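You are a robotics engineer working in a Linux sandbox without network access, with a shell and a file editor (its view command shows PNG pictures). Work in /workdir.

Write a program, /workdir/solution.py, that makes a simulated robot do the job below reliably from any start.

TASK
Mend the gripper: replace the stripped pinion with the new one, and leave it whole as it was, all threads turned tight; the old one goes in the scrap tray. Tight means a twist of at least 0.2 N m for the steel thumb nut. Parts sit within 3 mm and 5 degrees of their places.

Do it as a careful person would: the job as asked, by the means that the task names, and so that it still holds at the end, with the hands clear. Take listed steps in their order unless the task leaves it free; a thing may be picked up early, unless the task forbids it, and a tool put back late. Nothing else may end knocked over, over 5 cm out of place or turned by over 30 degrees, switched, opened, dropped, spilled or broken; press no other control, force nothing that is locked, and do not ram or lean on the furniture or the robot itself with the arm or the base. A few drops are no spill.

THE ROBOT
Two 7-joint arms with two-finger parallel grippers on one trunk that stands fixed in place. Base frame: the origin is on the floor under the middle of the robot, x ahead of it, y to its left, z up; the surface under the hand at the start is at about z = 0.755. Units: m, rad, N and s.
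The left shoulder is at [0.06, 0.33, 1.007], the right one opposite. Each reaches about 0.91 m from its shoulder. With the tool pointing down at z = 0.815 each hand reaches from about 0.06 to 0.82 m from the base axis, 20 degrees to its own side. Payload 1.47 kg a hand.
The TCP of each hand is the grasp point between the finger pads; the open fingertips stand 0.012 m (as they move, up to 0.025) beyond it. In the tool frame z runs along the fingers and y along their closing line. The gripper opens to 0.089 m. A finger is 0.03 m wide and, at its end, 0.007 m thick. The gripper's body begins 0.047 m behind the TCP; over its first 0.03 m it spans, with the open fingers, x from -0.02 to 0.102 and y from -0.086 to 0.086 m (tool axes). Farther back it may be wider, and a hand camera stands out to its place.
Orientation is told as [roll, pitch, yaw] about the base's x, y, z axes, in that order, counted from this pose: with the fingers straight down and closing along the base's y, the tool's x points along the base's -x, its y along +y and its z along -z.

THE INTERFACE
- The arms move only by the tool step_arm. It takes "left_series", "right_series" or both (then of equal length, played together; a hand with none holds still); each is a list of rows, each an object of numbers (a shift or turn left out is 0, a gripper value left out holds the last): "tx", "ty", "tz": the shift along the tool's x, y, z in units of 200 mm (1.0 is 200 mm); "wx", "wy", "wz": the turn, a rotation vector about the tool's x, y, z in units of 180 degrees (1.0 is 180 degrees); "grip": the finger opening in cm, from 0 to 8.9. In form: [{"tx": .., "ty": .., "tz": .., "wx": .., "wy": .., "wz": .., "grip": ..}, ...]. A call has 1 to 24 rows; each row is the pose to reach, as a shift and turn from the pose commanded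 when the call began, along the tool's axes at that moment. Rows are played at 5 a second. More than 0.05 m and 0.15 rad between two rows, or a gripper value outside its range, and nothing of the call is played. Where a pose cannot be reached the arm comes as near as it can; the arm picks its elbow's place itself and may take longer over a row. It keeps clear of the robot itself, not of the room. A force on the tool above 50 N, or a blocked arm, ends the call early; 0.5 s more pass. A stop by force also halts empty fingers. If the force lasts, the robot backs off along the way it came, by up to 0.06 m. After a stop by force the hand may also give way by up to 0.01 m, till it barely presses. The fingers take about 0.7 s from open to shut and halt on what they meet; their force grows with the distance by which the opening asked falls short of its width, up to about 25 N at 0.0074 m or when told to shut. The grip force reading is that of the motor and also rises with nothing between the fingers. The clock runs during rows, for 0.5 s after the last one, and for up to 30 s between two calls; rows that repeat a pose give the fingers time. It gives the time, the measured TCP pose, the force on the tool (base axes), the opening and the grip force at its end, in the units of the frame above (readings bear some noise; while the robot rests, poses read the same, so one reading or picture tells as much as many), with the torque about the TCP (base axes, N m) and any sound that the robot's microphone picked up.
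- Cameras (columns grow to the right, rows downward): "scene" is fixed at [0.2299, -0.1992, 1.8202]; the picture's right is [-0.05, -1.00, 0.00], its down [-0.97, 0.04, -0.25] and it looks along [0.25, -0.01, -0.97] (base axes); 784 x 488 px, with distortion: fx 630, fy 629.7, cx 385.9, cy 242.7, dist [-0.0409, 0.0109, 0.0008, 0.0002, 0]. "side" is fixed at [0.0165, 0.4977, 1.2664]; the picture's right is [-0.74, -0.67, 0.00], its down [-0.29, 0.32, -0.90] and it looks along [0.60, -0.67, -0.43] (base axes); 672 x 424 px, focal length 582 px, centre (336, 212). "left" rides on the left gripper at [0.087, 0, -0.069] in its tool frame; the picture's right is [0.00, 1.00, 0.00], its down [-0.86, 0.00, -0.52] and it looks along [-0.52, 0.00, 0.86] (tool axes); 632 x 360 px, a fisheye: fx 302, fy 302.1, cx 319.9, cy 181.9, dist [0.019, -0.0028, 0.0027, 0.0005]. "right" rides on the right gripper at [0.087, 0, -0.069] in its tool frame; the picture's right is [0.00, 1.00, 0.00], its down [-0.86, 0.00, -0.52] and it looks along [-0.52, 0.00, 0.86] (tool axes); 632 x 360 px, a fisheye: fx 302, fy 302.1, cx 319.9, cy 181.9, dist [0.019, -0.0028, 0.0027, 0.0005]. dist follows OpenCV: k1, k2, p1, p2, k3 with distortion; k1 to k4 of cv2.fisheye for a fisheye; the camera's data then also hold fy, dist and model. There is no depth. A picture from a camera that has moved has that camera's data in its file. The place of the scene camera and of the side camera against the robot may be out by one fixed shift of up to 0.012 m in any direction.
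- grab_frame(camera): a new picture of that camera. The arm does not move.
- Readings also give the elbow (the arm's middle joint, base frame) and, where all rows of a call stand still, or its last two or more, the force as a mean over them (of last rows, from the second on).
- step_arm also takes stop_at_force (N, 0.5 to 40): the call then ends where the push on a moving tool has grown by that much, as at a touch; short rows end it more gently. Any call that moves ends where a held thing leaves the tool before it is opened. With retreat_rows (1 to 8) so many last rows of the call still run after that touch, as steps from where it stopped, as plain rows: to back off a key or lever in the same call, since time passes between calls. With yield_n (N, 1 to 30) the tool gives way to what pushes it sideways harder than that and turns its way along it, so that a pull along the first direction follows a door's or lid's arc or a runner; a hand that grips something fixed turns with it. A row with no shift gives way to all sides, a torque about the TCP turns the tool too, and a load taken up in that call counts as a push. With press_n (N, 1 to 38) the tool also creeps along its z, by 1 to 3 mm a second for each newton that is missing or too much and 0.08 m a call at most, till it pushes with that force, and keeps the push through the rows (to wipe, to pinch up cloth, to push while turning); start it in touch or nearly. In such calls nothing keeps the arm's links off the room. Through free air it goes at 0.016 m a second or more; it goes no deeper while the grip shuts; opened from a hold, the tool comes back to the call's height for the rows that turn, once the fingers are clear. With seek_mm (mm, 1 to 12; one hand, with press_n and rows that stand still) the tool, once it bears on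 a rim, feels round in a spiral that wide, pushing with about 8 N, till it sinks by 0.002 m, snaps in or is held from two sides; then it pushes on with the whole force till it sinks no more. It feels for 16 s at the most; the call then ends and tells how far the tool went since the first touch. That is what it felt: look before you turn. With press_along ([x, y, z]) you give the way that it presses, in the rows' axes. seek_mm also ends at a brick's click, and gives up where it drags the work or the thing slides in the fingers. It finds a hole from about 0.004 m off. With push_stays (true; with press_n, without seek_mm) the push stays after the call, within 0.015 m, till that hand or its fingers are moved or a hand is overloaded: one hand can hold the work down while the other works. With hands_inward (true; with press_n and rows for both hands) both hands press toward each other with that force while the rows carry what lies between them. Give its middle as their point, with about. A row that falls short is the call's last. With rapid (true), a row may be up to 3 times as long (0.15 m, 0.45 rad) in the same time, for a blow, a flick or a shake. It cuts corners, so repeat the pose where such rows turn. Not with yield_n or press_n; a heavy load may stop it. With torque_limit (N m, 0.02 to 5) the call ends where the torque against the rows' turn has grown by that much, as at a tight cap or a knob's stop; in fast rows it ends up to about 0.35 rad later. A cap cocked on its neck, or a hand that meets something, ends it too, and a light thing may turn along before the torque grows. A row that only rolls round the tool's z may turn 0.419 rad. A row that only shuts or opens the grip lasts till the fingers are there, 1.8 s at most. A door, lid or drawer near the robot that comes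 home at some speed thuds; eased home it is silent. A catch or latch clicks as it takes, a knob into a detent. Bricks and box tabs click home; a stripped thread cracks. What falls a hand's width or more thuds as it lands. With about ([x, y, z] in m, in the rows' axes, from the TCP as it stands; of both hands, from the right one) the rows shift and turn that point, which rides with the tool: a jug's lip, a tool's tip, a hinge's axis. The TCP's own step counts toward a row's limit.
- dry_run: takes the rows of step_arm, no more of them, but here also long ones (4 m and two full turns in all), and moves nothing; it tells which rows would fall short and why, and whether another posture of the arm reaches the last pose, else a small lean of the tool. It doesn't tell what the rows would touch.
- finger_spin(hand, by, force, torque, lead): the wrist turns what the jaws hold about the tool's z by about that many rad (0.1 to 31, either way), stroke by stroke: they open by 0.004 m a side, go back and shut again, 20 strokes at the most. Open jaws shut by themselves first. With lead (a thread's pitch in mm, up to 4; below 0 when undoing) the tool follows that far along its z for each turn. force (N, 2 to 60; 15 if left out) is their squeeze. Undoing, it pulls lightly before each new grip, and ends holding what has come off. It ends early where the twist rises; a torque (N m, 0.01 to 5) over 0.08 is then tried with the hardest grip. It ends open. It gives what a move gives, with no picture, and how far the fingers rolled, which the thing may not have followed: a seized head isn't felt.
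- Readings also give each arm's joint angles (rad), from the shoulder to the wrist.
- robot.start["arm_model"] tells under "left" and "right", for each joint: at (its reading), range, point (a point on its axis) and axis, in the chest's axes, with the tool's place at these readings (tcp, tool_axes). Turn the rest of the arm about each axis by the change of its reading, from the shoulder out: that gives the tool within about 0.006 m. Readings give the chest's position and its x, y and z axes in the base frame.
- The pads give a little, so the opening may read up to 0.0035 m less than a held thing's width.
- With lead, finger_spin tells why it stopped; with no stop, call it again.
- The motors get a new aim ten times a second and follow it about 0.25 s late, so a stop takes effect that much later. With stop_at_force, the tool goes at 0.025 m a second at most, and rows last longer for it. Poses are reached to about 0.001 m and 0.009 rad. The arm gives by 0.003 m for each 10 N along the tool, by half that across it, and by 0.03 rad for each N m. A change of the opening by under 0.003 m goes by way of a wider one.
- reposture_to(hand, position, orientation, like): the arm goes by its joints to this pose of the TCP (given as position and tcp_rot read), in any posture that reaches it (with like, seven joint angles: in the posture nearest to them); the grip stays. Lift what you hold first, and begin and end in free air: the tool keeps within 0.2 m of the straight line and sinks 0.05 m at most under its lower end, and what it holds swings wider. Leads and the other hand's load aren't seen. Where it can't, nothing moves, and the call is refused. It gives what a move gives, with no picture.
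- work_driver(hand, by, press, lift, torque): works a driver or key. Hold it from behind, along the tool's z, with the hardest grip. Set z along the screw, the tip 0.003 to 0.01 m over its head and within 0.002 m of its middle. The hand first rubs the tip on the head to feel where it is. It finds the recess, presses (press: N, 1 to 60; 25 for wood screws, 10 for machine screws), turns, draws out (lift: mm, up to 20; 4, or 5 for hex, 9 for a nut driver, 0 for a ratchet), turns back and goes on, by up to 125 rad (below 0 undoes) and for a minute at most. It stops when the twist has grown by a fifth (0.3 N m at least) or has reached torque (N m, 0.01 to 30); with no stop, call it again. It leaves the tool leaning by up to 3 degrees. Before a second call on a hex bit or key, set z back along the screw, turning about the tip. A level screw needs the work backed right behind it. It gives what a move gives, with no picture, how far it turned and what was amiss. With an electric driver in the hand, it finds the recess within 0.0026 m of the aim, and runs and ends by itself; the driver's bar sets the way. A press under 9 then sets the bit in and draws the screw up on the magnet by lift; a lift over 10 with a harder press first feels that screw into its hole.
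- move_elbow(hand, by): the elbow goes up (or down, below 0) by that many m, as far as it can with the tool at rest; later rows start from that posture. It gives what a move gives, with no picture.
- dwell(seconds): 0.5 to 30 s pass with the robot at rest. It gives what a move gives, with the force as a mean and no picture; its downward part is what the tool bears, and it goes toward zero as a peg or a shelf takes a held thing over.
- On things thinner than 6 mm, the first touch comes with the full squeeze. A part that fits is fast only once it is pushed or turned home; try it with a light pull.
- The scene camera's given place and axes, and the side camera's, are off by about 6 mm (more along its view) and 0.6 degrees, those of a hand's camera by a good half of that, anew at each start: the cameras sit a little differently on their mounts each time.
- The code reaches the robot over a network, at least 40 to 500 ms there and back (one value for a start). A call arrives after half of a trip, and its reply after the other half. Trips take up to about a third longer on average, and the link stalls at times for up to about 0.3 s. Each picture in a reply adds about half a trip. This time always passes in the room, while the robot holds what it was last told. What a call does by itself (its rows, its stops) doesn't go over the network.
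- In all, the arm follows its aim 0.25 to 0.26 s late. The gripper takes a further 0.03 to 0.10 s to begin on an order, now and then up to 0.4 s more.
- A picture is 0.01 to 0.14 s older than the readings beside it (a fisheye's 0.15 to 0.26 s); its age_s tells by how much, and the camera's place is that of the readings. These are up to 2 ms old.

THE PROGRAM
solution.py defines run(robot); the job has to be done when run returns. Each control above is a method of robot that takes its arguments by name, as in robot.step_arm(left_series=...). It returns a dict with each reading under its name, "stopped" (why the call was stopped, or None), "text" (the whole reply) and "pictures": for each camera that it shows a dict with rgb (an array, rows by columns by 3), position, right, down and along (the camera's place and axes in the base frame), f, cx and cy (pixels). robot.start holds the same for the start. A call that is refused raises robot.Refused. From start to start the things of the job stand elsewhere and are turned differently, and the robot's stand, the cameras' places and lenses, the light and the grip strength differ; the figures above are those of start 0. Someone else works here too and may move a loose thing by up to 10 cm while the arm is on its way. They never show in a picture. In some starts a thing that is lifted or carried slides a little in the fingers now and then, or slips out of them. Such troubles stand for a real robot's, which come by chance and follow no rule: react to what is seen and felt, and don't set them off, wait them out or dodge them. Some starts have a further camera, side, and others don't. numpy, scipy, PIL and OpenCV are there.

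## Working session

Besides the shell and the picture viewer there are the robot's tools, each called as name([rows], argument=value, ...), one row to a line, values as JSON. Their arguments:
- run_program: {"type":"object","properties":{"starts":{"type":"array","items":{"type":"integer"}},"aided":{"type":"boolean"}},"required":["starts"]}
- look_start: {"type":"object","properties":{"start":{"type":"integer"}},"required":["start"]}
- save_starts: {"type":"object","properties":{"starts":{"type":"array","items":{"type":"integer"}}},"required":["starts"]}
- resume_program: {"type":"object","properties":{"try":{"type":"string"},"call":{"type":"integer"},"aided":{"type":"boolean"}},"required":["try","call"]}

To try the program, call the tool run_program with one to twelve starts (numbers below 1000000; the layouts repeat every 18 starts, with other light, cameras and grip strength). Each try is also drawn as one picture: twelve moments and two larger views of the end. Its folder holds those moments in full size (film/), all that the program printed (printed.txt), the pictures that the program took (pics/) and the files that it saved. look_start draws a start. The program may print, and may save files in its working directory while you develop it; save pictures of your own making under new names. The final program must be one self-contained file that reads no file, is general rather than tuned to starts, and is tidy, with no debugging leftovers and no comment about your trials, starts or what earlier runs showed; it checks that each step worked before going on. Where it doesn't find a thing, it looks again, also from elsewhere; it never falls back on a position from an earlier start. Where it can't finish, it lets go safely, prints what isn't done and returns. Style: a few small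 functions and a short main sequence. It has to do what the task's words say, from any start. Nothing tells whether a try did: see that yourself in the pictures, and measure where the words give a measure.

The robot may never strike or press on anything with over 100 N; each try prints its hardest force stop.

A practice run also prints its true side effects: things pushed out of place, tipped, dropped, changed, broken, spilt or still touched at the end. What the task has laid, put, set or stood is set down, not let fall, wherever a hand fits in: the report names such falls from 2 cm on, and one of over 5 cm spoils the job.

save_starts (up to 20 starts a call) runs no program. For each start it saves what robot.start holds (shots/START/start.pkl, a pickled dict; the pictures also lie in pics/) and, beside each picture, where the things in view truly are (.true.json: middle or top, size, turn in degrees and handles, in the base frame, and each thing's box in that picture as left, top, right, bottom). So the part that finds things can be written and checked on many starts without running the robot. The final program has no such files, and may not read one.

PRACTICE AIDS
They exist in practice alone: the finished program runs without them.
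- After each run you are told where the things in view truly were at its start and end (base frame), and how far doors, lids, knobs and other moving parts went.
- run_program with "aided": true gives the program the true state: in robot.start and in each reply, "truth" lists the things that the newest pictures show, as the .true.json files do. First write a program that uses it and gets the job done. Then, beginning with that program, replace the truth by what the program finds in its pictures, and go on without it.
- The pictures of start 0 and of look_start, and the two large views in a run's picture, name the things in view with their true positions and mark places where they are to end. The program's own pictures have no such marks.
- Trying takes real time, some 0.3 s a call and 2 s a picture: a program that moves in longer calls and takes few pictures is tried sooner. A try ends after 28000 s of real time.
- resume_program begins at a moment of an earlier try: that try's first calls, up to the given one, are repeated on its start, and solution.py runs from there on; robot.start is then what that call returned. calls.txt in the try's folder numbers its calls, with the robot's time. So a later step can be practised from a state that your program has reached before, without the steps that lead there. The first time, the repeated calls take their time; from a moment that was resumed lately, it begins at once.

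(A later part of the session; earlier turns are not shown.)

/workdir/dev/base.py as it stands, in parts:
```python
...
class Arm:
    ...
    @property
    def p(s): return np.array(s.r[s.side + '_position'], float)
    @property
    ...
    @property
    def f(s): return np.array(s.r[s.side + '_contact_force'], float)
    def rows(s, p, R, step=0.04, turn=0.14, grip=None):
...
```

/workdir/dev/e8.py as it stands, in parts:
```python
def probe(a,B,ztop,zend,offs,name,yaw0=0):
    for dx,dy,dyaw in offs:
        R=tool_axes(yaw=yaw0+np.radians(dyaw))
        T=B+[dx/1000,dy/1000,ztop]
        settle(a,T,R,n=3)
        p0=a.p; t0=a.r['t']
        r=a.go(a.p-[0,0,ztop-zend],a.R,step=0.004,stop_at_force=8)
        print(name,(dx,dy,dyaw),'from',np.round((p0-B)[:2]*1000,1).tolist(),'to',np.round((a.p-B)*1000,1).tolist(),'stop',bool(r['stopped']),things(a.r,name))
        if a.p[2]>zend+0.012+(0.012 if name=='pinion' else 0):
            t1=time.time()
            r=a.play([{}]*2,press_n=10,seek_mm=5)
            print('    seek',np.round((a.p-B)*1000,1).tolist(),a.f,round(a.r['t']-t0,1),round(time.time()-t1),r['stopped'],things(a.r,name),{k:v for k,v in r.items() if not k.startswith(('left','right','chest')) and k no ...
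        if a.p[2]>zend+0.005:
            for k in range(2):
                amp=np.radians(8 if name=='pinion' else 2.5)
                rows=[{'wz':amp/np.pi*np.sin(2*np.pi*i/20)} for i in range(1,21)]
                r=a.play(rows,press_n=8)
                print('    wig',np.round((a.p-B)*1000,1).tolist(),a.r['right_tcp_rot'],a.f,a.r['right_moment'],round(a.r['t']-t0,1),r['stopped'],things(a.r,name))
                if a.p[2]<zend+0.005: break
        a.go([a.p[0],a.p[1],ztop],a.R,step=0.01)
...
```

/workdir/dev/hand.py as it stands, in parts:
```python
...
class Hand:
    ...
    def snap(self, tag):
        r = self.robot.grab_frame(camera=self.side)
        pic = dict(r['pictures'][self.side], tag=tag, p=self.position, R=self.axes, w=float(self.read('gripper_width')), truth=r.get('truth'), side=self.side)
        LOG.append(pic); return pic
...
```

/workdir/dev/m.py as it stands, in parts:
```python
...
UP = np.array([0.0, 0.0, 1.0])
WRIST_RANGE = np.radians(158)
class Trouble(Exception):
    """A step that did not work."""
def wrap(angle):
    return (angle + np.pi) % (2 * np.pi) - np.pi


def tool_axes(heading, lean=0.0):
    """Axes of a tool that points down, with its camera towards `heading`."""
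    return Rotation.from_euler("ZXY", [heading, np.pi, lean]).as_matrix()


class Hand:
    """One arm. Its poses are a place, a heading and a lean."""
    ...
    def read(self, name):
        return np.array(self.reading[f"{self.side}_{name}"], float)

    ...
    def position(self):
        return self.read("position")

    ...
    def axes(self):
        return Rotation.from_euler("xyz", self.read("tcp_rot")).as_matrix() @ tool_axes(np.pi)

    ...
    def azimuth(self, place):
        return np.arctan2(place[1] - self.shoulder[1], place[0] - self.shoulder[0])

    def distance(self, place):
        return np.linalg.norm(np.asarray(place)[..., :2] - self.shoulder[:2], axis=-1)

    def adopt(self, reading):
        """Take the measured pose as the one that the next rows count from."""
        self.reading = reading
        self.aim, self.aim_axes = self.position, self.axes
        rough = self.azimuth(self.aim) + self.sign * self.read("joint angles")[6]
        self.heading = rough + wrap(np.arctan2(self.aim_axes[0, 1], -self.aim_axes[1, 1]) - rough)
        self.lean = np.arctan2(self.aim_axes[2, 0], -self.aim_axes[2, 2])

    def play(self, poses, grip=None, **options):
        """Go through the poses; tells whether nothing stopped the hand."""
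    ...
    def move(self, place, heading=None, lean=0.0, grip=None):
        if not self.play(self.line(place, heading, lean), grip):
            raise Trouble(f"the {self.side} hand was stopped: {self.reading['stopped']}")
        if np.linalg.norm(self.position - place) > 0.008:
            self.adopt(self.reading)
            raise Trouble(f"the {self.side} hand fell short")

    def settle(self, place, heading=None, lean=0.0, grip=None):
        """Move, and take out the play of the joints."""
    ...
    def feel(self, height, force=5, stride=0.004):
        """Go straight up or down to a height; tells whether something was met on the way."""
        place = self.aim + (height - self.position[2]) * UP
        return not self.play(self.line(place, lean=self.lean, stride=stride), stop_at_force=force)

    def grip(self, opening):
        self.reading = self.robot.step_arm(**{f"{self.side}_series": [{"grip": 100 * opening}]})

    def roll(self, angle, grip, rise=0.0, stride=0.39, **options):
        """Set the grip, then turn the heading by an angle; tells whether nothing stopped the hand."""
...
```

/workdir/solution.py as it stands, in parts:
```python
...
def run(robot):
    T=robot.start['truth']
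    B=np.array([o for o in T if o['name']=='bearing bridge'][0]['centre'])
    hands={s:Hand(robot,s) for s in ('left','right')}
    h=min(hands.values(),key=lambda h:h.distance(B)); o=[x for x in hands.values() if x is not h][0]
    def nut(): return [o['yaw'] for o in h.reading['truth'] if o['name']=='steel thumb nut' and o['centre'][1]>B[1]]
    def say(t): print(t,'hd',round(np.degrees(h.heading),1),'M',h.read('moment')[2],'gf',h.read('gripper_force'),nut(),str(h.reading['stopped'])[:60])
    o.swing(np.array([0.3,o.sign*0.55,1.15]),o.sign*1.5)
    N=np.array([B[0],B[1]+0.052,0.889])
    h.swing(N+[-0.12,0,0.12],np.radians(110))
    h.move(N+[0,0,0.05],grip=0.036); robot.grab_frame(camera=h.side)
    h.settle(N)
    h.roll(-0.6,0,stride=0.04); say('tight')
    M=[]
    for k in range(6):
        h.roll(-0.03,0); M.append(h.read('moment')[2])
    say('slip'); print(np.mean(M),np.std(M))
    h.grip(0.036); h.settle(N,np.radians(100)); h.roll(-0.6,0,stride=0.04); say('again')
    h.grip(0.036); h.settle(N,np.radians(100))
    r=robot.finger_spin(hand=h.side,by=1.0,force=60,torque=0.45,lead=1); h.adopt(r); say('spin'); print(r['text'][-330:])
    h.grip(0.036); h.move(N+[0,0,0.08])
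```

run_program(starts=[0,19,20,21,22,24,25,27], aided=true)

```text
start 0: the program ran to its end; ended at 49 s after 25 calls; force stops 0; side effects: none; picture: runs/015_start0/film.png
truly, at the start (base frame, m): pinion middle [0.458, -0.209, 0.767], turned 110.0 degrees; bronze sleeve middle [0.62, -0.12, 0.845], turned -90.0 degrees; bearing bridge middle [0.62, -0.12, 0.857], turned -90.0 degrees; steel thumb nut middle [0.62, -0.068, 0.869], turned -90.0 degrees; steel thumb nut middle [0.62, -0.172, 0.869], turned -90.0 degrees; stripped pinion middle [0.62, -0.12, 0.827], turned -90.0 degrees; scrap top [0.58, 0.09, 0.759], turned -90.0 degrees; scrap tray middle [0.58, 0.09, 0.769], turned -90.0 degrees
truly, at the end (base frame, m): pinion middle [0.458, -0.209, 0.767], turned 110.0 degrees; bronze sleeve middle [0.62, -0.12, 0.845], turned -90.0 degrees; bearing bridge middle [0.62, -0.12, 0.857], turned -90.0 degrees; steel thumb nut middle [0.62, -0.068, 0.869], turned -111.0 degrees; steel thumb nut middle [0.62, -0.172, 0.869], turned -90.0 degrees; stripped pinion middle [0.62, -0.12, 0.827], turned -90.0 degrees; scrap top [0.58, 0.09, 0.759], turned -90.0 degrees; scrap tray middle [0.58, 0.09, 0.769], turned -90.0 degrees; gripper leaflet middle [0.766, -0.435, 0.888], turned -93.0 degrees; milk jug middle [0.985, 0.12, 0.79], turned 100.0 degrees
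tight hd 75.5 M 0.2 gf 25.0 [-109.0] None
slip hd 65.2 M 0.09 gf 24.6 [-110.0] None
0.16833333333333333 0.054594464513864
again hd 65.6 M 0.13 gf 24.6 [-111.0] None
spin hd 42.7 M -0.01 gf 0.1 [-111.0] None
t_moment: [0.0, -0.02, -0.01]
right_gripper_width: 0.0389
right_gripper_force: 0.1
right_joint angles: [0.429, 0.574, 0.01, 1.477, -0.005, 1.089, -0.304]
right_elbow: [0.2444, -0.2458, 1.2215]
chest position: [-0.0001, 0.0001, 1.007]
chest axes: [[1.0, 0.0, 0.0], [0.0, 1.0, 0.0], [0.0, 0.0, 1.0]]
fingers rolled: 0.995
strokes: 1

start 19: the program ran to its end; ended at 49 s after 28 calls; force stops 0; side effects: none; picture: runs/015_start19/film.png
truly, at the start (base frame, m): pinion middle [0.56, -0.319, 0.767], turned -78.0 degrees; bronze sleeve middle [0.57, -0.07, 0.845], turned -90.0 degrees; bearing bridge middle [0.57, -0.07, 0.857], turned -90.0 degrees; steel thumb nut middle [0.57, -0.018, 0.869], turned -90.0 degrees; steel thumb nut middle [0.57, -0.122, 0.869], turned -90.0 degrees; stripped pinion middle [0.57, -0.07, 0.827], turned -90.0 degrees; scrap top [0.546, 0.073, 0.763], turned -8.0 degrees; scrap tray middle [0.546, 0.074, 0.773], turned -8.0 degrees
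truly, at the end (base frame, m): pinion middle [0.56, -0.319, 0.767], turned -78.0 degrees; bronze sleeve middle [0.57, -0.07, 0.845], turned -90.0 degrees; bearing bridge middle [0.57, -0.07, 0.857], turned -90.0 degrees; steel thumb nut middle [0.57, -0.018, 0.869], turned -114.0 degrees; steel thumb nut middle [0.57, -0.122, 0.869], turned -90.0 degrees; stripped pinion middle [0.57, -0.07, 0.827], turned -90.0 degrees; scrap top [0.546, 0.073, 0.763], turned -8.0 degrees; scrap tray middle [0.546, 0.074, 0.773], turned -8.0 degrees; gripper leaflet middle [0.731, -0.365, 0.888], turned -89.0 degrees; milk jug middle [0.935, 0.17, 0.79], turned 100.0 degrees
tight hd 75.5 M 0.16 gf 27.9 [-112.0] None
slip hd 65.2 M 0.16 gf 28.1 [-113.0] None
0.19999999999999998 0.026457513110645904
again hd 65.6 M 0.17 gf 28.4 [-113.0] None
spin hd 42.7 M -0.03 gf 0.0 [-114.0] None
ght_moment: [-0.01, -0.01, -0.03]
right_gripper_width: 0.0387
right_gripper_force: 0.0
right_joint angles: [0.635, 0.501, -0.105, 1.593, 0.058, 1.049, -0.232]
right_elbow: [0.2128, -0.225, 1.2401]
chest position: [0.0002, 0.0, 1.007]
chest axes: [[1.0, 0.0, 0.0], [0.0, 1.0, 0.0], [0.0, 0.0, 1.0]]
fingers rolled: 0.995
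strokes: 1

start 20: the program ran to its end; ended at 54 s after 26 calls; force stops 0; side effects: none; picture: runs/015_start20/film.png
truly, at the start (base frame, m): pinion middle [0.506, -0.244, 0.767], turned 65.0 degrees; bearing bridge middle [0.62, -0.02, 0.857], turned -90.0 degrees; steel thumb nut middle [0.62, 0.032, 0.869], turned -90.0 degrees; steel thumb nut middle [0.62, -0.072, 0.869], turned -90.0 degrees; stripped pinion middle [0.62, -0.02, 0.827], turned -90.0 degrees; scrap top [0.608, 0.127, 0.763], turned 78.0 degrees; gripper leaflet middle [0.742, -0.324, 0.888], turned -96.0 degrees; scrap tray middle [0.608, 0.128, 0.773], turned 78.0 degrees
truly, at the end (base frame, m): pinion middle [0.506, -0.244, 0.767], turned 65.0 degrees; bearing bridge middle [0.62, -0.02, 0.857], turned -90.0 degrees; steel thumb nut middle [0.62, 0.032, 0.869], turned -112.0 degrees; steel thumb nut middle [0.62, -0.072, 0.869], turned -90.0 degrees; stripped pinion middle [0.62, -0.02, 0.827], turned -90.0 degrees; scrap top [0.608, 0.127, 0.763], turned 78.0 degrees; scrap tray middle [0.608, 0.128, 0.773], turned 78.0 degrees; gripper leaflet middle [0.742, -0.324, 0.888], turned -96.0 degrees; milk jug middle [0.985, 0.22, 0.79], turned 100.0 degrees
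tight hd 75.4 M 0.21 gf 26.1 [-110.0] None
slip hd 65.1 M 0.11 gf 26.1 [-111.0] None
0.145 0.05590169943749475
again hd 65.6 M 0.15 gf 25.8 [-111.0] None
spin hd 43.0 M 0.03 gf 0.1 [-112.0] None
ight_moment: [0.0, -0.02, 0.03]
right_gripper_width: 0.0396
right_gripper_force: 0.1
right_joint angles: [0.595, 0.775, -0.037, 1.145, 0.031, 1.222, -0.192]
right_elbow: [0.2613, -0.1965, 1.182]
chest position: [-0.0, 0.0001, 1.0072]
chest axes: [[1.0, 0.0, 0.0], [0.0, 1.0, 0.0], [0.0, 0.0, 1.0]]
fingers rolled: 0.995
strokes: 1

start 21: the program ran to its end; ended at 61 s after 27 calls; force stops 0; side effects: none; picture: runs/015_start21/film.png
truly, at the start (base frame, m): pinion middle [0.477, -0.061, 0.767], turned -10.0 degrees; bearing bridge middle [0.52, 0.08, 0.857], turned -90.0 degrees; steel thumb nut middle [0.52, 0.132, 0.869], turned -90.0 degrees; steel thumb nut middle [0.52, 0.028, 0.869], turned -90.0 degrees; stripped pinion middle [0.52, 0.08, 0.827], turned -90.0 degrees; scrap top [0.48, 0.29, 0.759], turned -90.0 degrees; scrap tray middle [0.48, 0.29, 0.769], turned -90.0 degrees; gripper leaflet middle [0.658, -0.223, 0.888], turned -87.0 degrees
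truly, at the end (base frame, m): pinion middle [0.477, -0.061, 0.767], turned -10.0 degrees; bearing bridge middle [0.52, 0.08, 0.857], turned -90.0 degrees; steel thumb nut middle [0.52, 0.132, 0.869], turned -115.0 degrees; steel thumb nut middle [0.52, 0.028, 0.869], turned -90.0 degrees; stripped pinion middle [0.52, 0.08, 0.827], turned -90.0 degrees; scrap top [0.48, 0.29, 0.759], turned -90.0 degrees; scrap tray middle [0.48, 0.29, 0.769], turned -90.0 degrees; gripper leaflet middle [0.658, -0.223, 0.888], turned -87.0 degrees; milk jug middle [0.885, 0.32, 0.79], turned 100.0 degrees
tight hd 75.6 M 0.27 gf 27.0 [-113.0] None
slip hd 65.3 M 0.25 gf 27.9 [-114.0] None
0.22166666666666668 0.07690181330039553
again hd 65.6 M 0.23 gf 28.2 [-114.0] None
spin hd 42.8 M 0.0 gf 0.0 [-115.0] None
ment: [0.04, 0.01, 0.01]
right_gripper_width: 0.0891
right_gripper_force: 0.0
right_joint angles: [-0.709, -0.471, -0.024, 1.962, -0.009, 1.648, 0.764]
right_elbow: [-0.0069, -0.2739, 1.2936]
chest position: [-0.0001, -0.0002, 1.007]
chest axes: [[1.0, 0.0, 0.0], [0.0, 1.0, 0.0], [0.0, 0.0, 1.0]]
fingers rolled: 0.995
strokes: 1

start 22: the program ran to its end; ended at 44 s after 26 calls; force stops 0; side effects: none; picture: runs/015_start22/film.png
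truly, at the start (base frame, m): pinion middle [0.464, -0.298, 0.767], turned 81.0 degrees; bronze sleeve middle [0.57, -0.07, 0.845], turned -90.0 degrees; bearing bridge middle [0.57, -0.07, 0.857], turned -90.0 degrees; steel thumb nut middle [0.57, -0.018, 0.869], turned -90.0 degrees; steel thumb nut middle [0.57, -0.122, 0.869], turned -90.0 degrees; stripped pinion middle [0.57, -0.07, 0.827], turned -90.0 degrees; scrap top [0.53, 0.14, 0.759], turned -90.0 degrees; scrap tray middle [0.53, 0.14, 0.769], turned -90.0 degrees; gripper leaflet middle [0.66, -0.377, 0.888], turned -90.0 degrees
truly, at the end (base frame, m): pinion middle [0.464, -0.298, 0.767], turned 81.0 degrees; bronze sleeve middle [0.57, -0.07, 0.845], turned -90.0 degrees; bearing bridge middle [0.57, -0.07, 0.857], turned -90.0 degrees; steel thumb nut middle [0.57, -0.018, 0.869], turned -111.0 degrees; steel thumb nut middle [0.57, -0.122, 0.869], turned -90.0 degrees; stripped pinion middle [0.57, -0.07, 0.827], turned -90.0 degrees; scrap top [0.53, 0.14, 0.759], turned -90.0 degrees; scrap tray middle [0.53, 0.14, 0.769], turned -90.0 degrees; gripper leaflet middle [0.66, -0.377, 0.888], turned -90.0 degrees; milk jug middle [0.935, 0.17, 0.79], turned 100.0 degrees
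tight hd 75.4 M 0.21 gf 27.8 [-109.0] None
slip hd 65.1 M -0.02 gf 28.1 [-110.0] None
0.11333333333333333 0.06394442031083626
again hd 65.6 M 0.13 gf 28.0 [-111.0] None
spin hd 42.9 M -0.01 gf 0.1 [-111.0] None
t_moment: [0.0, 0.02, -0.01]
right_gripper_width: 0.0387
right_gripper_force: 0.1
right_joint angles: [0.649, 0.503, -0.127, 1.593, 0.077, 1.052, -0.25]
right_elbow: [0.2108, -0.2226, 1.2395]
chest position: [0.0002, -0.0001, 1.0071]
chest axes: [[1.0, 0.0, 0.0], [0.0, 1.0, 0.0], [0.0, 0.0, 1.0]]
fingers rolled: 0.995
strokes: 1

start 24: the program ran to its end; ended at 54 s after 26 calls; force stops 0; side effects: none; picture: runs/015_start24/film.png
truly, at the start (base frame, m): pinion middle [0.419, -0.191, 0.767], turned 96.0 degrees; bearing bridge middle [0.52, -0.02, 0.857], turned -90.0 degrees; steel thumb nut middle [0.52, 0.032, 0.869], turned -90.0 degrees; steel thumb nut middle [0.52, -0.072, 0.869], turned -90.0 degrees; stripped pinion middle [0.52, -0.02, 0.827], turned -90.0 degrees; scrap top [0.48, 0.19, 0.759], turned -90.0 degrees; scrap tray middle [0.48, 0.19, 0.769], turned -90.0 degrees; gripper leaflet middle [0.628, -0.323, 0.888], turned -95.0 degrees
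truly, at the end (base frame, m): pinion middle [0.419, -0.191, 0.767], turned 96.0 degrees; bearing bridge middle [0.52, -0.02, 0.857], turned -90.0 degrees; steel thumb nut middle [0.52, 0.032, 0.869], turned -113.0 degrees; steel thumb nut middle [0.52, -0.072, 0.869], turned -90.0 degrees; stripped pinion middle [0.52, -0.02, 0.827], turned -90.0 degrees; scrap top [0.48, 0.19, 0.759], turned -90.0 degrees; scrap tray middle [0.48, 0.19, 0.769], turned -90.0 degrees; gripper leaflet middle [0.628, -0.323, 0.888], turned -95.0 degrees; milk jug middle [0.885, 0.22, 0.79], turned 100.0 degrees
tight hd 75.5 M 0.23 gf 27.7 [-111.0] None
slip hd 65.2 M 0.14 gf 28.2 [-112.0] None
0.18833333333333332 0.046338129248192805
again hd 65.6 M 0.16 gf 27.7 [-113.0] None
spin hd 42.8 M 0.0 gf 0.1 [-113.0] None
right_moment: [-0.05, -0.03, 0.0]
right_gripper_width: 0.0396
right_gripper_force: 0.1
right_joint angles: [0.735, 0.457, -0.082, 1.662, 0.042, 1.025, -0.106]
right_elbow: [0.1942, -0.2163, 1.247]
chest position: [0.0, 0.0002, 1.007]
chest axes: [[1.0, 0.0, 0.0], [0.0, 1.0, 0.0], [0.0, 0.0, 1.0]]
fingers rolled: 0.995
strokes: 1

start 25: the program ran to its end; ended at 49 s after 28 calls; force stops 0; side effects: none; picture: runs/015_start25/film.png
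truly, at the start (base frame, m): pinion middle [0.369, -0.2, 0.767], turned 51.0 degrees; bearing bridge middle [0.47, -0.07, 0.857], turned -90.0 degrees; steel thumb nut middle [0.47, -0.018, 0.869], turned -90.0 degrees; steel thumb nut middle [0.47, -0.122, 0.869], turned -90.0 degrees; stripped pinion middle [0.47, -0.07, 0.827], turned -90.0 degrees; scrap top [0.43, 0.14, 0.759], turned -90.0 degrees; scrap tray middle [0.43, 0.14, 0.769], turned -90.0 degrees; gripper leaflet middle [0.605, -0.383, 0.888], turned -93.0 degrees
truly, at the end (base frame, m): pinion middle [0.369, -0.2, 0.767], turned 51.0 degrees; bearing bridge middle [0.47, -0.07, 0.857], turned -90.0 degrees; steel thumb nut middle [0.47, -0.018, 0.869], turned -115.0 degrees; steel thumb nut middle [0.47, -0.122, 0.869], turned -90.0 degrees; stripped pinion middle [0.47, -0.07, 0.827], turned -90.0 degrees; scrap top [0.43, 0.14, 0.759], turned -90.0 degrees; scrap tray middle [0.43, 0.14, 0.769], turned -90.0 degrees; gripper leaflet middle [0.605, -0.383, 0.888], turned -93.0 degrees; milk jug middle [0.835, 0.17, 0.79], turned 100.0 degrees
tight hd 75.4 M 0.32 gf 28.0 [-113.0] None
slip hd 65.1 M 0.2 gf 27.4 [-114.0] None
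0.2333333333333333 0.029249881291307078
again hd 65.6 M 0.13 gf 28.2 [-115.0] None
spin hd 42.8 M -0.02 gf 0.1 [-115.0] None
ght_moment: [0.02, 0.03, -0.02]
right_gripper_width: 0.0396
right_gripper_force: 0.1
right_joint angles: [0.675, 0.237, -0.028, 1.979, 0.01, 0.925, -0.105]
right_elbow: [0.1533, -0.2541, 1.282]
chest position: [-0.0, -0.0001, 1.0069]
chest axes: [[1.0, 0.0, 0.0], [0.0, 1.0, 0.0], [0.0, 0.0, 1.0]]
fingers rolled: 0.995
strokes: 1

start 27: the program ran to its end; ended at 49 s after 29 calls; force stops 0; side effects: none; picture: runs/015_start27/film.png
truly, at the start (base frame, m): pinion middle [0.47, -0.107, 0.767], turned -68.0 degrees; bronze sleeve middle [0.57, -0.02, 0.845], turned -90.0 degrees; bearing bridge middle [0.57, -0.02, 0.857], turned -90.0 degrees; steel thumb nut middle [0.57, 0.032, 0.869], turned -90.0 degrees; steel thumb nut middle [0.57, -0.072, 0.869], turned -90.0 degrees; stripped pinion middle [0.57, -0.02, 0.827], turned -90.0 degrees; scrap top [0.53, 0.19, 0.759], turned -90.0 degrees; scrap tray middle [0.53, 0.19, 0.769], turned -90.0 degrees
truly, at the end (base frame, m): pinion middle [0.47, -0.107, 0.767], turned -68.0 degrees; bronze sleeve middle [0.57, -0.02, 0.845], turned -90.0 degrees; bearing bridge middle [0.57, -0.02, 0.857], turned -90.0 degrees; steel thumb nut middle [0.57, 0.032, 0.869], turned -113.0 degrees; steel thumb nut middle [0.57, -0.072, 0.869], turned -90.0 degrees; stripped pinion middle [0.57, -0.02, 0.827], turned -90.0 degrees; scrap top [0.53, 0.19, 0.759], turned -90.0 degrees; scrap tray middle [0.53, 0.19, 0.769], turned -90.0 degrees; gripper leaflet middle [0.712, -0.327, 0.888], turned -89.0 degrees; milk jug middle [0.935, 0.22, 0.79], turned 100.0 degrees
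tight hd 75.6 M 0.29 gf 28.0 [-110.0] None
slip hd 65.3 M 0.08 gf 27.8 [-111.0] None
0.15833333333333333 0.042589774463935456
again hd 65.6 M 0.18 gf 28.2 [-112.0] None
spin hd 42.6 M 0.02 gf 0.0 [-113.0] None
oment: [0.02, -0.02, 0.02]
right_gripper_width: 0.0402
right_gripper_force: 0.0
right_joint angles: [0.593, 0.599, 0.031, 1.436, -0.017, 1.107, -0.117]
right_elbow: [0.2317, -0.2115, 1.2165]
chest position: [-0.0001, -0.0001, 1.0069]
chest axes: [[1.0, 0.0, 0.0], [0.0, 1.0, 0.0], [0.0, 0.0, 1.0]]
fingers rolled: 0.995
strokes: 1
```

```bash
cd /workdir
cat > dev/job0.py <<'EOF'
import pickle
from dataclasses import dataclass

@dataclass(frozen=True)
class Kind:
    width: float
    height: float
    radius: float
    hold: float
    seat: float
    entry: float
    period: float

NUT = Kind(0.0258, 0.014, 0.013, 0.028, 0.107, 0.120, 0)
BRIDGE = Kind(0.0278, 0.009, 0.066, 0.0268, 0.098, 0.120, np.pi)
SLEEVE = Kind(0.0165, 0.013, 0.008, 0.0272, 0.084, 0.107, 0)
PINION = Kind(0.0195, 0.024, 0.018, 0.038, 0.060, 0.107, np.pi / 2)
STUD = 0.052
TRAVEL = 0.178
REACH = 0.672
GAP = 0.013
FRAME = [((-0.047, -0.068, 0), (0.047, 0.068, 0.072)), ((-0.016, -0.068, 0), (0.016, 0.068, 0.122)),
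         ((-0.117, -0.042, 0), (-0.04, 0.042, 0.075)), ((0.04, -0.037, 0), (0.071, 0.037, 0.078)),
         ((-0.047, -0.087, 0), (0.081, 0.087, 0.008))]

@dataclass(eq=False)
class Part:
    name: str
    kind: Kind
    home: np.ndarray
    place: np.ndarray
    yaw: float = np.pi / 2

LOG = []
def note(*a):
    with open('notes.txt', 'a') as f: print(*a, file=f)

class Spy:
    def __init__(s, robot):
        s.r = robot; s.start = robot.start; s.Refused = robot.Refused; s.known = {}; s.last = robot.start
    def __getattr__(s, name):
        def call(**kw):
            r = getattr(s.r, name)(**kw)
            if name != 'grab_frame': s.last = r
            side = 'left' if 'left_series' in kw or kw.get('hand') == 'left' or kw.get('camera') == 'left' else 'right'
            if r.get('stopped'): note('   STOP', s.last['t'], r['stopped'])
            p = np.array(s.last[side + '_position']); nuts = 0
            line = []
            for o in r.get('truth', []):
                if 'centre' not in o or o['name'] in ('gripper leaflet', 'milk jug'): continue
                c = np.array(o['centre'])
                line.append((o['name'], *np.round(c, 4).tolist(), o['yaw'], o.get('tilt')))
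            CALLS.append((name, side, {k: v for k, v in kw.items() if not k.endswith('series')}, s.last['t'], p, s.last[side + '_tcp_rot'], s.last[side + '_gripper_width'], s.last[side + '_contact_force'], r.get('stopped'), line, s.last[side+'_elbow']))
            return r
        return call
CALLS = []

def snap(hand, tag, **more):
    r = hand.robot.grab_frame(camera=hand.side)
    pic = dict(r['pictures'][hand.side], tag=tag, p=hand.position, R=hand.axes, w=hand.width, truth=r.get('truth'), side=hand.side, call=len(CALLS), **more)
    LOG.append(pic)
    return pic

def locate(bench, part, near, radius, tag):
    pic = snap(bench.hand, tag, part=part.name, near=np.array(near))
    best = None
    for o in pic['truth']:
        if o['name'] == part.name:
            c = np.array(o['centre'], float)
            if any(q is not part and q.name == part.name and np.linalg.norm((q.place - c)[:2]) < 0.008 for q in bench.parts): continue
            d = np.linalg.norm((c - near)[:2])
            if d < radius and (best is None or d < best[0]): best = d, c, o
    if best is None:
        note('  look', tag, part.name, 'not seen'); return None
    d, c, o = best
    place = c - part.kind.height / 2 * UP
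    note('  look', tag, part.name, 'off', np.round(1000 * (place - near), 1).tolist(), 'yaw', o['yaw'], 'tilt', o.get('tilt'))
    pic['true'] = o
    return place, np.radians(o['yaw']), o.get('tilt') or 0

class Bench:
    pass

def hand_points(opening):
    fingers = [(x, s * (opening / 2 + y), z) for x in (-0.015, 0, 0.015) for s in (-1, 1)
               for y, z in ((0, 0.0246), (0.008, 0.0246), (0.014, 0), (0.028, -0.02))]
    body = [(x, y, z) for x in np.linspace(-0.025, 0.105, 7) for y in np.linspace(-0.07, 0.07, 7) for z in (-0.047, -0.09, -0.14, -0.2)]
    return np.array(fingers + body)

def obstacles(bench, but=None):
    origin = np.r_[bench.shaft, bench.table]
    boxes = [(origin + low, origin + high) for low, high in FRAME] + bench.clutter
    for part in bench.parts:
        if part is not but and part.place[2] < bench.table + 0.02:
            half = np.abs([np.cos(part.yaw), np.sin(part.yaw)]) * (part.kind.radius - 0.014) + 0.014 if part.kind is BRIDGE else np.full(2, part.kind.radius)
            boxes.append((part.place - [*half, 0], part.place + [*half, part.kind.height]))
    return np.array(boxes)

def clearance(boxes, place, heading, opening):
    points = (place + hand_points(opening) @ tool_axes(heading).T)[:, None]
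    outside = np.maximum(boxes[:, 0] - points, points - boxes[:, 1])
    return (np.linalg.norm(np.maximum(outside, 0), axis=-1) + np.minimum(outside.max(-1), 0)).min()

def best_heading(bench, hand, part, place, yaw=0.0):
    step = part.kind.period if part.kind is BRIDGE else np.radians(15)
    headings = yaw + step * np.arange(-24, 25)
    headings = headings[np.abs(headings - hand.azimuth(place)) < WRIST_RANGE]
    boxes = obstacles(bench, part)
    room = np.array([clearance(boxes, place + part.kind.hold * UP, h, part.kind.width + GAP) for h in headings])
    best = np.argmax(np.minimum(room, 0.02) - 0.002 * np.abs(headings - np.pi / 2))
    return headings[best], room[best]

def rise(bench, hand):
    hand.move(np.r_[hand.aim[:2], max(hand.aim[2], bench.table + TRAVEL)])

def travel(bench, hand, place, heading, grip=None):
    if hand.aim[2] < bench.table + TRAVEL - 0.002: rise(bench, hand)
    goal = np.r_[place[:2], bench.table + TRAVEL]
    boxes = np.array(bench.clutter)
    if min(clearance(boxes, pose[:3], pose[3], 0.04) for pose in hand.line(goal, heading)) < 0.015:
        note('  via')
        front = np.r_[bench.shaft - [0.12, 0], goal[2]]
        limit = hand.azimuth(front) + np.array([-1, 1]) * (WRIST_RANGE + 0.1)
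        hand.move(front, np.clip(hand.heading, *limit))
        hand.move(front, np.clip(heading, *limit))
    hand.move(goal, heading, grip=grip)

def check_held(hand, part):
    if abs(hand.width - part.kind.width) > 0.003:
        raise Trouble(f"the {part.name} is not in the fingers ({hand.width})")

def grasp(bench, hand, part, heading):
    hand.settle(part.place + (part.kind.hold + part.kind.height + 0.003) * UP, heading, grip=part.kind.width + GAP)
    if hand.feel(part.place[2] + part.kind.hold):
        raise Trouble(f"the fingers met something at the {part.name}")
    hand.settle(part.place + part.kind.hold * UP)
    hand.grip(0)
    check_held(hand, part)

def held(bench, part):
    hand = bench.hand
    check_held(hand, part)
    seen = locate(bench, part, hand.position - part.kind.hold * UP, 0.05, 'held')
    if seen is None: raise Trouble('not seen in hand')
    return seen

def sweep(bench, part):
    hand = bench.hand
    for du, dv in ((-0.1, 0), (-0.12, -0.2), (-0.12, 0.2), (0.02, 0.05)):
        spot = bench.shaft + [du, dv]
        spot = hand.shoulder[:2] + (spot - hand.shoulder[:2]) * np.clip(hand.distance(spot), 0.3, 0.62) / hand.distance(spot)
        travel(bench, hand, spot, np.pi / 2, grip=0.08)
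        hand.move(hand.aim + 0.08 * UP)
        seen = locate(bench, part, part.place, 1.0, 'sweep')
        if seen: return seen
    raise Trouble(f"the {part.name} is not to be seen")

def find(bench, part):
    hand = bench.hand
    for _ in range(4):
        heading, room = best_heading(bench, hand, part, part.place, part.yaw if part.kind is BRIDGE else 0)
        spot = part.place[:2]
        spot = hand.shoulder[:2] + (spot - hand.shoulder[:2]) * np.clip(hand.distance(spot), 0.26, REACH - 0.01) / hand.distance(spot)
        travel(bench, hand, spot, heading, grip=part.kind.width + GAP)
        seen = locate(bench, part, part.place, 0.15, 'high') or sweep(bench, part)
        moved = np.linalg.norm((seen[0] - part.place)[:2])
        part.place, part.tilt = seen[0], seen[2]
        part.yaw += wrap((seen[1] - part.yaw) * 2) / 2 if part.kind is BRIDGE else seen[1] - part.yaw
        if moved < 0.02: return
    raise Trouble('keeps moving')

def take(bench, part):
    hand = bench.hand
    if part.place is not part.home:
        find(bench, part)
        if part.tilt > 30: raise SystemExit(f'{part.name} lies tilted {part.tilt} at {part.place}')
        if hand.distance(part.place) > REACH:
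            relay(bench, part); find(bench, part)
        heading, room = best_heading(bench, hand, part, part.place, part.yaw if part.kind is BRIDGE else 0)
        note('  heading', np.degrees(heading), room)
        travel(bench, hand, part.place, heading)
        hand.move(part.place + (part.kind.hold + 0.045) * UP)
        seen = locate(bench, part, part.place, 0.01, 'near')
        if not seen: raise Trouble(f"the {part.name} is no longer there")
        part.place = seen[0]
    else:
        heading = np.pi / 2
        travel(bench, hand, part.place, heading, grip=part.kind.width + GAP)
        if not locate(bench, part, part.place, 0.005, 'seat'): raise Trouble('not on its seat')
    grasp(bench, hand, part, heading)
    if part.place is part.home:
        if part.kind is NUT: unscrew(bench, part)
        part.place = part.home.copy()
    if hand.feel(bench.table + part.kind.entry + part.kind.hold + 0.004 if part.place[2] > bench.table + 0.03 else hand.aim[2] + 0.008, force=10):
        raise Trouble(f"the {part.name} does not lift")
    rise(bench, hand)
    if held(bench, part)[2] > 4: raise Trouble(f'the {part.name} sits askew')

def relay(bench, part):
    hand, other = bench.hand, bench.other
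    note('relay')
    spot = free_spot(bench, part, (hand, other))
    heading, room = best_heading(bench, other, part, part.place, part.yaw if part.kind is BRIDGE else 0)
    park(bench, hand)
    other.swing(np.r_[part.place[:2] - [0.06, 0], bench.table + 0.28], heading)
    travel(bench, other, part.place, heading)
    grasp(bench, other, part, heading)
    set_down(bench, other, part, spot)
    park(bench, other)
    hand.swing(np.r_[spot[:2], bench.table + 0.28], np.pi / 2)

def park(bench, hand):
    hand.move(np.r_[hand.aim[:2] * [0.85, 1], max(hand.aim[2], 1.05)]) if hand.aim[2] < 1.0 else None
    hand.swing(np.array([0.3, hand.sign * 0.55, 1.15]), hand.sign * 1.5)

def free_spot(bench, part, hands):
    grid = np.stack(np.meshgrid(np.arange(-0.24, 0.2, 0.01), np.arange(-0.4, 0.4, 0.01), indexing='ij'), -1).reshape(-1, 2)
    spots = grid + bench.shaft
    half = np.array([0.014, 0.066]) if part.kind is BRIDGE else np.full(2, part.kind.radius)
    boxes = obstacles(bench, part)[:, :, :2]
    outside = np.maximum(boxes[:, 0] - half - spots[:, None], spots[:, None] - half - boxes[:, 1])
    room = np.minimum(np.linalg.norm(np.maximum(outside, 0), axis=-1).min(1), grid[:, 0] + 0.24 - half[0])
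    cost = np.linalg.norm(grid, axis=1) - 8 * np.minimum(room, 0.055)
    for hand in hands:
        cost += 3 * np.maximum(np.abs(hand.distance(spots) - 0.46) - 0.13, 0)
    for index in np.argsort(cost)[:200]:
        spot = np.r_[spots[index], bench.table]
        if clearance(obstacles(bench, part), spot + part.kind.hold * UP, np.pi / 2, part.kind.width + GAP) > 0.015:
            note('  spot', grid[index], room[index])
            return spot
    raise Trouble('no free spot')

def set_down(bench, hand, part, spot):
    travel(bench, hand, spot, np.pi / 2)
    hand.move(spot + (part.kind.hold + 0.025) * UP)
    check_held(hand, part)
    if not hand.feel(spot[2] + part.kind.hold - 0.008, force=3, stride=0.003):
        raise Trouble(f"the {part.name} touched nothing")
    note('  set', part.name, round(1000 * (hand.position[2] - spot[2] - part.kind.hold), 1))
    hand.grip(part.kind.width + GAP)
    part.place, part.yaw = spot, np.pi / 2
    rise(bench, hand)

def lay_aside(bench, part):
    set_down(bench, bench.hand, part, free_spot(bench, part, [bench.hand]))

def scrap(bench, part):
    hand = bench.hand
    for _ in range(3):
        spot = bench.tray[:2] + 0.03 * (hand.shoulder[:2] - bench.tray[:2]) / hand.distance(bench.tray) * np.clip((hand.distance(bench.tray) - 0.62) / 0.05, 0, 1.3)
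        travel(bench, hand, spot, np.pi / 2)
        pic = snap(hand, 'tray')
        tray = np.array([o['top'] for o in pic['truth'] if o['name'] == 'scrap'][0])
        moved, bench.tray = np.linalg.norm(tray - bench.tray), tray
        note('  tray moved', moved)
        if moved < 0.01: break
    set_down(bench, hand, part, np.r_[spot, bench.tray[2]])
    locate(bench, part, part.place, 0.05, 'scrapped')

def stroke_range(hand, place):
    return np.radians(18), min(hand.azimuth(place) + WRIST_RANGE, np.radians(198))

def unscrew(bench, part):
    hand = bench.hand
    low, high = stroke_range(hand, part.home)
    turned = 0.0
    while turned < 60:
        hand.roll(low - hand.heading, part.kind.width + 0.008)
        hand.roll(high - low, 0, rise=(high - low) / (2 * np.pi) * 0.001 * (turned < 38))
        check_held(hand, part)
        turned += high - low
        if turned > 36:
            level = hand.aim.copy()
            if not hand.feel(hand.position[2] + 0.007, force=4, stride=0.003):
                note('  free after', turned); return
            hand.move(level)
    raise Trouble('the nut does not come free')

def screw_on(bench, part):
    hand = bench.hand
    low, high = stroke_range(hand, part.home)
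    turned = 0.0
    while turned < 60:
        before = hand.heading
        seated = not hand.roll(low - hand.heading, 0, rise=(low - hand.heading) / (2 * np.pi) * 0.001, torque_limit=0.15)
        turned += before - hand.heading
        check_held(hand, part)
        hand.roll(high - hand.heading, part.kind.width + 0.008)
        if seated: break
    note('  seated after', turned, hand.position - part.home)
    hand.settle(part.home + part.kind.hold * UP)
    hand.grip(0)
    stopped = not hand.roll(-0.9, 0, stride=0.04, torque_limit=0.24)
    note('  limit', stopped, np.degrees(high - hand.heading), hand.read('gripper_force'), [(o['centre'], o['yaw']) for o in hand.reading['truth'] if o['name'] == part.name])
    hand.roll(-0.4, 0, stride=0.04)
    note('  tight', hand.read('moment'), [(o['centre'], o['yaw']) for o in hand.reading['truth'] if o['name'] == part.name])

def fit(bench, part):
    hand, kind = bench.hand, part.kind
    heading = np.pi / 2
    place, yaw, tilt = held(bench, part) if False else (None, None, None)
    travel(bench, hand, part.home, heading)
    for _ in range(2):
        place, yaw, tilt = held(bench, part)
        offset = hand.axes.T @ (place - hand.position)
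        if kind.period:
            heading = hand.heading + (np.pi / 2 - yaw + kind.period / 2) % kind.period - kind.period / 2
            if heading > hand.azimuth(part.home) + WRIST_RANGE - 0.15: heading -= kind.period
        over = np.r_[part.home[:2], bench.table + kind.entry + 0.004] - tool_axes(heading) @ offset
        if tilt > 4: raise Trouble(f'the {part.name} sits askew')
        hand.settle(over, heading)
        break
    held(bench, part)
    seat = part.home[2] + offset[2] + (0.006 if kind is NUT else 0)
    met = hand.feel(seat - 0.004, force=6)
    note('  fit', part.name, met, round(1000 * (hand.position[2] - seat), 1))
    if hand.position[2] > bench.table + kind.entry + offset[2] - 0.003:
        hand.play([np.r_[hand.aim, hand.heading, 0]] * 2, press_n=10, seek_mm=5)
        note('  seek', round(1000 * (hand.position[2] - seat), 1))
    for _ in range(2):
        if hand.position[2] < seat + 0.002: break
        swing = np.radians(8 if kind is PINION else 2.5) * np.sin(np.linspace(0, 2 * np.pi, 21)[1:])
        hand.play([np.r_[hand.aim, hand.heading + s, 0] for s in swing], press_n=8)
        note('  wiggle', round(1000 * (hand.position[2] - seat), 1))
    check_held(hand, part)
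    if hand.position[2] > seat + 0.002: raise Trouble(f"the {part.name} does not go home")
    if kind is NUT: screw_on(bench, part)
    hand.grip(kind.width + GAP - 0.003)
    part.place, part.yaw = part.home, np.pi / 2
    rise(bench, hand)
    locate(bench, part, part.home, 0.01, 'fitted')

def let_go(bench, part):
    hand = bench.hand
    hand.adopt(hand.reading)
    if part.kind.width - 0.005 < hand.width < part.kind.width + 0.005 and hand.read('gripper_force') > 8:
        hand.feel(bench.table + TRAVEL, force=15)
        lay_aside(bench, part)
    else:
        rise(bench, hand)
        snap(hand, 'lost', part=part.name)
        if part.place is not part.home: part.place = np.r_[hand.aim[:2], bench.table]

def transfer(bench, part, put):
    for _ in range(5):
        note('transfer', part.name, put.__name__, bench.hand.reading['t'])
        try:
            take(bench, part)
            return put(bench, part)
        except Trouble as trouble:
            print(bench.hand.reading['t'], trouble); note('TROUBLE', trouble)
            let_go(bench, part)
    raise Trouble(f"gave up on the {part.name}")

def set_up(robot):
    bench = Bench()
    truth = {o['name']: o for o in robot.start['truth']}
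    B = np.array(truth['bearing bridge']['centre'])
    hand, other = sorted((Hand(robot, s) for s in ('left', 'right')), key=lambda h: h.distance(B))
    bench.hand, bench.other, bench.shaft, bench.table, bench.clutter = hand, other, B[:2], 0.755, []
    park(bench, other)
    for camera in robot.start['pictures']:
        if camera in ('scene', 'side'):
            r = robot.grab_frame(camera=camera); LOG.append(dict(r['pictures'][camera], tag=camera, truth=r['truth']))
    C = np.r_[B[:2], 0.87]
    hand.swing(C + [-0.14, 0.0, 0.17], np.radians(100))
    for tag, d, hd in [('survey', [-0.14, 0.0, 0.17], 100), ('survey', [-0.14, -0.22, 0.17], 90), ('survey', [-0.12, 0.12, 0.17], 90), ('cal', [0, 0.0, 0.13], 20), ('cal', [0, 0.02, 0.06], 20), ('cal', [0, -0.01, 0.06], 75), ('cal', [-0.02, 0, 0.07], 180)]:
        p = C + d
        p[:2] = hand.shoulder[:2] + (p - hand.shoulder)[:2] * np.clip(hand.distance(p), 0.28, 0.64) / hand.distance(p)
        hand.move(p, min(np.radians(hd), hand.azimuth(p) + WRIST_RANGE))
        pic = snap(hand, tag)
        truth.update({o['name']: o for o in pic['truth']})
    leaf = np.array(truth['gripper leaflet']['centre'])
    bench.clutter = [(np.r_[leaf[:2] + [-0.09 + 0.045 * k, -0.22], 0.755], np.r_[leaf[:2] + [0.1, 0.215], 0.755 + 0.088 * (k + 1)]) for k in range(3)]
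    bench.tray = np.array(truth['scrap']['top'])
    bench.clutter.append((bench.tray - [0.07, 0.07, 0.004], bench.tray + [0.07, 0.07, 0.024]))
    def part(name, kind, v=0.0):
        home = np.r_[B[:2] + [0, v], bench.table + kind.seat]
        return Part(name, kind, home, home)
    bench.parts = [part('steel thumb nut', NUT, STUD), part('steel thumb nut', NUT, -STUD), part('bearing bridge', BRIDGE), part('bronze sleeve', SLEEVE), part('stripped pinion', PINION), part('pinion', PINION)]
    bench.parts[-1].place = np.array(truth['pinion']['centre']) - 0.012 * UP
    travel(bench, hand, B + [0, 0.02, 0], np.pi / 2, grip=0)
    hand.move(np.r_[hand.aim[:2], 0.90]); hand.feel(0.87, force=2, stride=0.002); note('touch', hand.position)
    rise(bench, hand)
    return bench

def run(robot):
    robot = Spy(robot)
    try:
        bench = set_up(robot)
        left, right, bridge, sleeve, old, new = bench.parts
        for part in (left, right, bridge, sleeve):
            transfer(bench, part, lay_aside)
        transfer(bench, old, scrap)
        for part in (new, sleeve, bridge, right, left):
            transfer(bench, part, fit)
        bench.hand.move(np.r_[bench.shaft - [0.05, 0], 1.0], np.pi / 2, grip=0.08); snap(bench.hand, 'end')
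        print('done')
    except (Trouble, SystemExit) as trouble:
        print('NOT DONE', trouble)
    finally:
        pickle.dump((LOG, CALLS), open('log.pkl', 'wb'))
EOF
cat dev/m.py dev/job0.py > solution.py; python3 -m py_compile solution.py
```

```text
(no output)
```

run_program(starts=[36,39,41], aided=true)

```text
start 36: the program ran to its end; ended at 812 s after 497 calls; force stops 0; side effects: none; picture: runs/016_start36/film.png
truly, at the start (base frame, m): pinion middle [0.458, -0.209, 0.767], turned 110.0 degrees; bronze sleeve middle [0.62, -0.12, 0.845], turned -90.0 degrees; bearing bridge middle [0.62, -0.12, 0.857], turned -90.0 degrees; steel thumb nut middle [0.62, -0.068, 0.869], turned -90.0 degrees; steel thumb nut middle [0.62, -0.172, 0.869], turned -90.0 degrees; stripped pinion middle [0.62, -0.12, 0.827], turned -90.0 degrees; scrap top [0.58, 0.09, 0.759], turned -90.0 degrees; scrap tray middle [0.58, 0.09, 0.769], turned -90.0 degrees
truly, at the end (base frame, m): pinion middle [0.62, -0.12, 0.827], turned 90.0 degrees; bronze sleeve middle [0.62, -0.12, 0.845], turned -90.0 degrees; bearing bridge middle [0.62, -0.12, 0.857], turned -90.0 degrees; steel thumb nut middle [0.62, -0.068, 0.869], turned -109.0 degrees; steel thumb nut middle [0.62, -0.172, 0.869], turned 8.0 degrees; stripped pinion middle [0.553, 0.071, 0.771], turned -90.0 degrees; scrap top [0.577, 0.089, 0.759], turned -91.0 degrees; scrap tray middle [0.577, 0.089, 0.769], turned -91.0 degrees; gripper leaflet middle [0.766, -0.435, 0.888], turned -93.0 degrees
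303.3 the nut does not come free
357.3 the right hand was stopped: stopped in row 1 (right hand): the held thing left the tool; the commanded pose is now the measured one
470.4 the right hand was stopped: stopped in row 10 (right hand): the held thing left the tool; the commanded pose is now the measured one
done

start 39: the program crashed; ended at 137 s after 80 calls; force stops 0; side effects: gr nut0 is still touched; picture: runs/016_start39/film.png
truly, at the start (base frame, m): pinion middle [0.477, -0.061, 0.767], turned -10.0 degrees; bearing bridge middle [0.52, 0.08, 0.857], turned -90.0 degrees; steel thumb nut middle [0.52, 0.132, 0.869], turned -90.0 degrees; steel thumb nut middle [0.52, 0.028, 0.869], turned -90.0 degrees; stripped pinion middle [0.52, 0.08, 0.827], turned -90.0 degrees; scrap top [0.48, 0.29, 0.759], turned -90.0 degrees; gripper leaflet middle [0.658, -0.223, 0.888], turned -87.0 degrees; scrap tray middle [0.48, 0.29, 0.769], turned -90.0 degrees
truly, at the end (base frame, m): pinion middle [0.477, -0.061, 0.767], turned -10.0 degrees; bearing bridge middle [0.52, 0.08, 0.857], turned -90.0 degrees; steel thumb nut middle [0.62, 0.24, 0.787], turned -76.0 degrees; steel thumb nut middle [0.52, 0.028, 0.869], turned -90.0 degrees; stripped pinion middle [0.52, 0.08, 0.827], turned -90.0 degrees; scrap top [0.48, 0.29, 0.759], turned -90.0 degrees; scrap tray middle [0.48, 0.29, 0.769], turned -90.0 degrees; milk jug middle [0.885, 0.32, 0.79], turned 100.0 degrees; teaspoon middle [0.895, 0.19, 0.747], turned 8.0 degrees; sponge middle [1.045, 0.19, 0.756]
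Traceback (most recent call last):
  File "solution.py", line 517, in run
    transfer(bench, part, lay_aside)
    ~~~~~~~~^^^^^^^^^^^^^^^^^^^^^^^^
  File "solution.py", line 473, in transfer
    return put(bench, part)
  File "solution.py", line 369, in lay_aside
    set_down(bench, bench.hand, part, free_spot(bench, part, [bench.hand]))
    ~~~~~~~~^^^^^^^^^^^^^^^^^^^^^^^^^^^^^^^^^^^^^^^^^^^^^^^^^^^^^^^^^^^^^^^
  File "solution.py", line 359, in set_down
    hand.move(spot + (part.kind.hold + 0.025) * UP)
    ~~~~~~~~~^^^^^^^^^^^^^^^^^^^^^^^^^^^^^^^^^^^^^^
  File "solution.py", line 84, in move
    if not self.play(self.line(place, heading, lean), grip):
           ~~~~~~~~~^^^^^^^^^^^^^^^^^^^^^^^^^^^^^^^^^^^^^^^
  File "solution.py", line 70, in play
    self.reading = self.robot.step_arm(**{f"{self.side}_series": rows}, **options)
                   ~~~~~~~~~~~~~~~~~~~^^^^^^^^^^^^^^^^^^^^^^^^^^^^^^^^^^^^^^^^^^^^
  File "solution.py", line 176, in call
    line.append((o['name'], *np.round(c, 4).tolist(), o['yaw'], o.get('tilt')))
                                                      ~^^^^^^^
KeyError: 'yaw'

start 41: the program crashed; ended at 139 s after 75 calls; force stops 0; side effects: gr nut0 is still touched; picture: runs/016_start41/film.png
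truly, at the start (base frame, m): pinion middle [0.51, 0.238, 0.771], turned -94.0 degrees; bronze sleeve middle [0.42, 0.23, 0.845], turned -90.0 degrees; bearing bridge middle [0.42, 0.23, 0.857], turned -90.0 degrees; steel thumb nut middle [0.42, 0.282, 0.869], turned -90.0 degrees; steel thumb nut middle [0.42, 0.178, 0.869], turned -90.0 degrees; stripped pinion middle [0.42, 0.23, 0.827], turned -90.0 degrees; scrap top [0.38, 0.44, 0.759], turned -90.0 degrees; gripper leaflet middle [0.501, -0.081, 0.888], turned -87.0 degrees; scrap tray middle [0.38, 0.44, 0.769], turned -90.0 degrees
truly, at the end (base frame, m): pinion middle [0.51, 0.238, 0.771], turned -94.0 degrees; bronze sleeve middle [0.42, 0.23, 0.845], turned -90.0 degrees; bearing bridge middle [0.42, 0.23, 0.857], turned -90.0 degrees; steel thumb nut middle [0.569, 0.319, 0.91], turned -60.0 degrees; steel thumb nut middle [0.42, 0.178, 0.869], turned -90.0 degrees; stripped pinion middle [0.42, 0.23, 0.827], turned -90.0 degrees; scrap top [0.38, 0.44, 0.759], turned -90.0 degrees; scrap tray middle [0.38, 0.44, 0.769], turned -90.0 degrees; milk jug middle [0.785, 0.47, 0.79], turned 100.0 degrees; teaspoon middle [0.795, 0.34, 0.747], turned 8.0 degrees; sponge middle [0.945, 0.34, 0.756]; gripper leaflet middle [0.501, -0.081, 0.888], turned -87.0 degrees
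Traceback (most recent call last):
  File "solution.py", line 517, in run
    transfer(bench, part, lay_aside)
    ~~~~~~~~^^^^^^^^^^^^^^^^^^^^^^^^
  File "solution.py", line 473, in transfer
    return put(bench, part)
  File "solution.py", line 369, in lay_aside
    set_down(bench, bench.hand, part, free_spot(bench, part, [bench.hand]))
    ~~~~~~~~^^^^^^^^^^^^^^^^^^^^^^^^^^^^^^^^^^^^^^^^^^^^^^^^^^^^^^^^^^^^^^^
  File "solution.py", line 358, in set_down
    travel(bench, hand, spot, np.pi / 2)
    ~~~~~~^^^^^^^^^^^^^^^^^^^^^^^^^^^^^^
  File "solution.py", line 250, in travel
    hand.move(goal, heading, grip=grip)
    ~~~~~~~~~^^^^^^^^^^^^^^^^^^^^^^^^^^
  File "solution.py", line 84, in move
    if not self.play(self.line(place, heading, lean), grip):
           ~~~~~~~~~^^^^^^^^^^^^^^^^^^^^^^^^^^^^^^^^^^^^^^^
  File "solution.py", line 70, in play
    self.reading = self.robot.step_arm(**{f"{self.side}_series": rows}, **options)
                   ~~~~~~~~~~~~~~~~~~~^^^^^^^^^^^^^^^^^^^^^^^^^^^^^^^^^^^^^^^^^^^^
  File "solution.py", line 176, in call
    line.append((o['name'], *np.round(c, 4).tolist(), o['yaw'], o.get('tilt')))
                                                      ~^^^^^^^
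KeyError: 'yaw'
```

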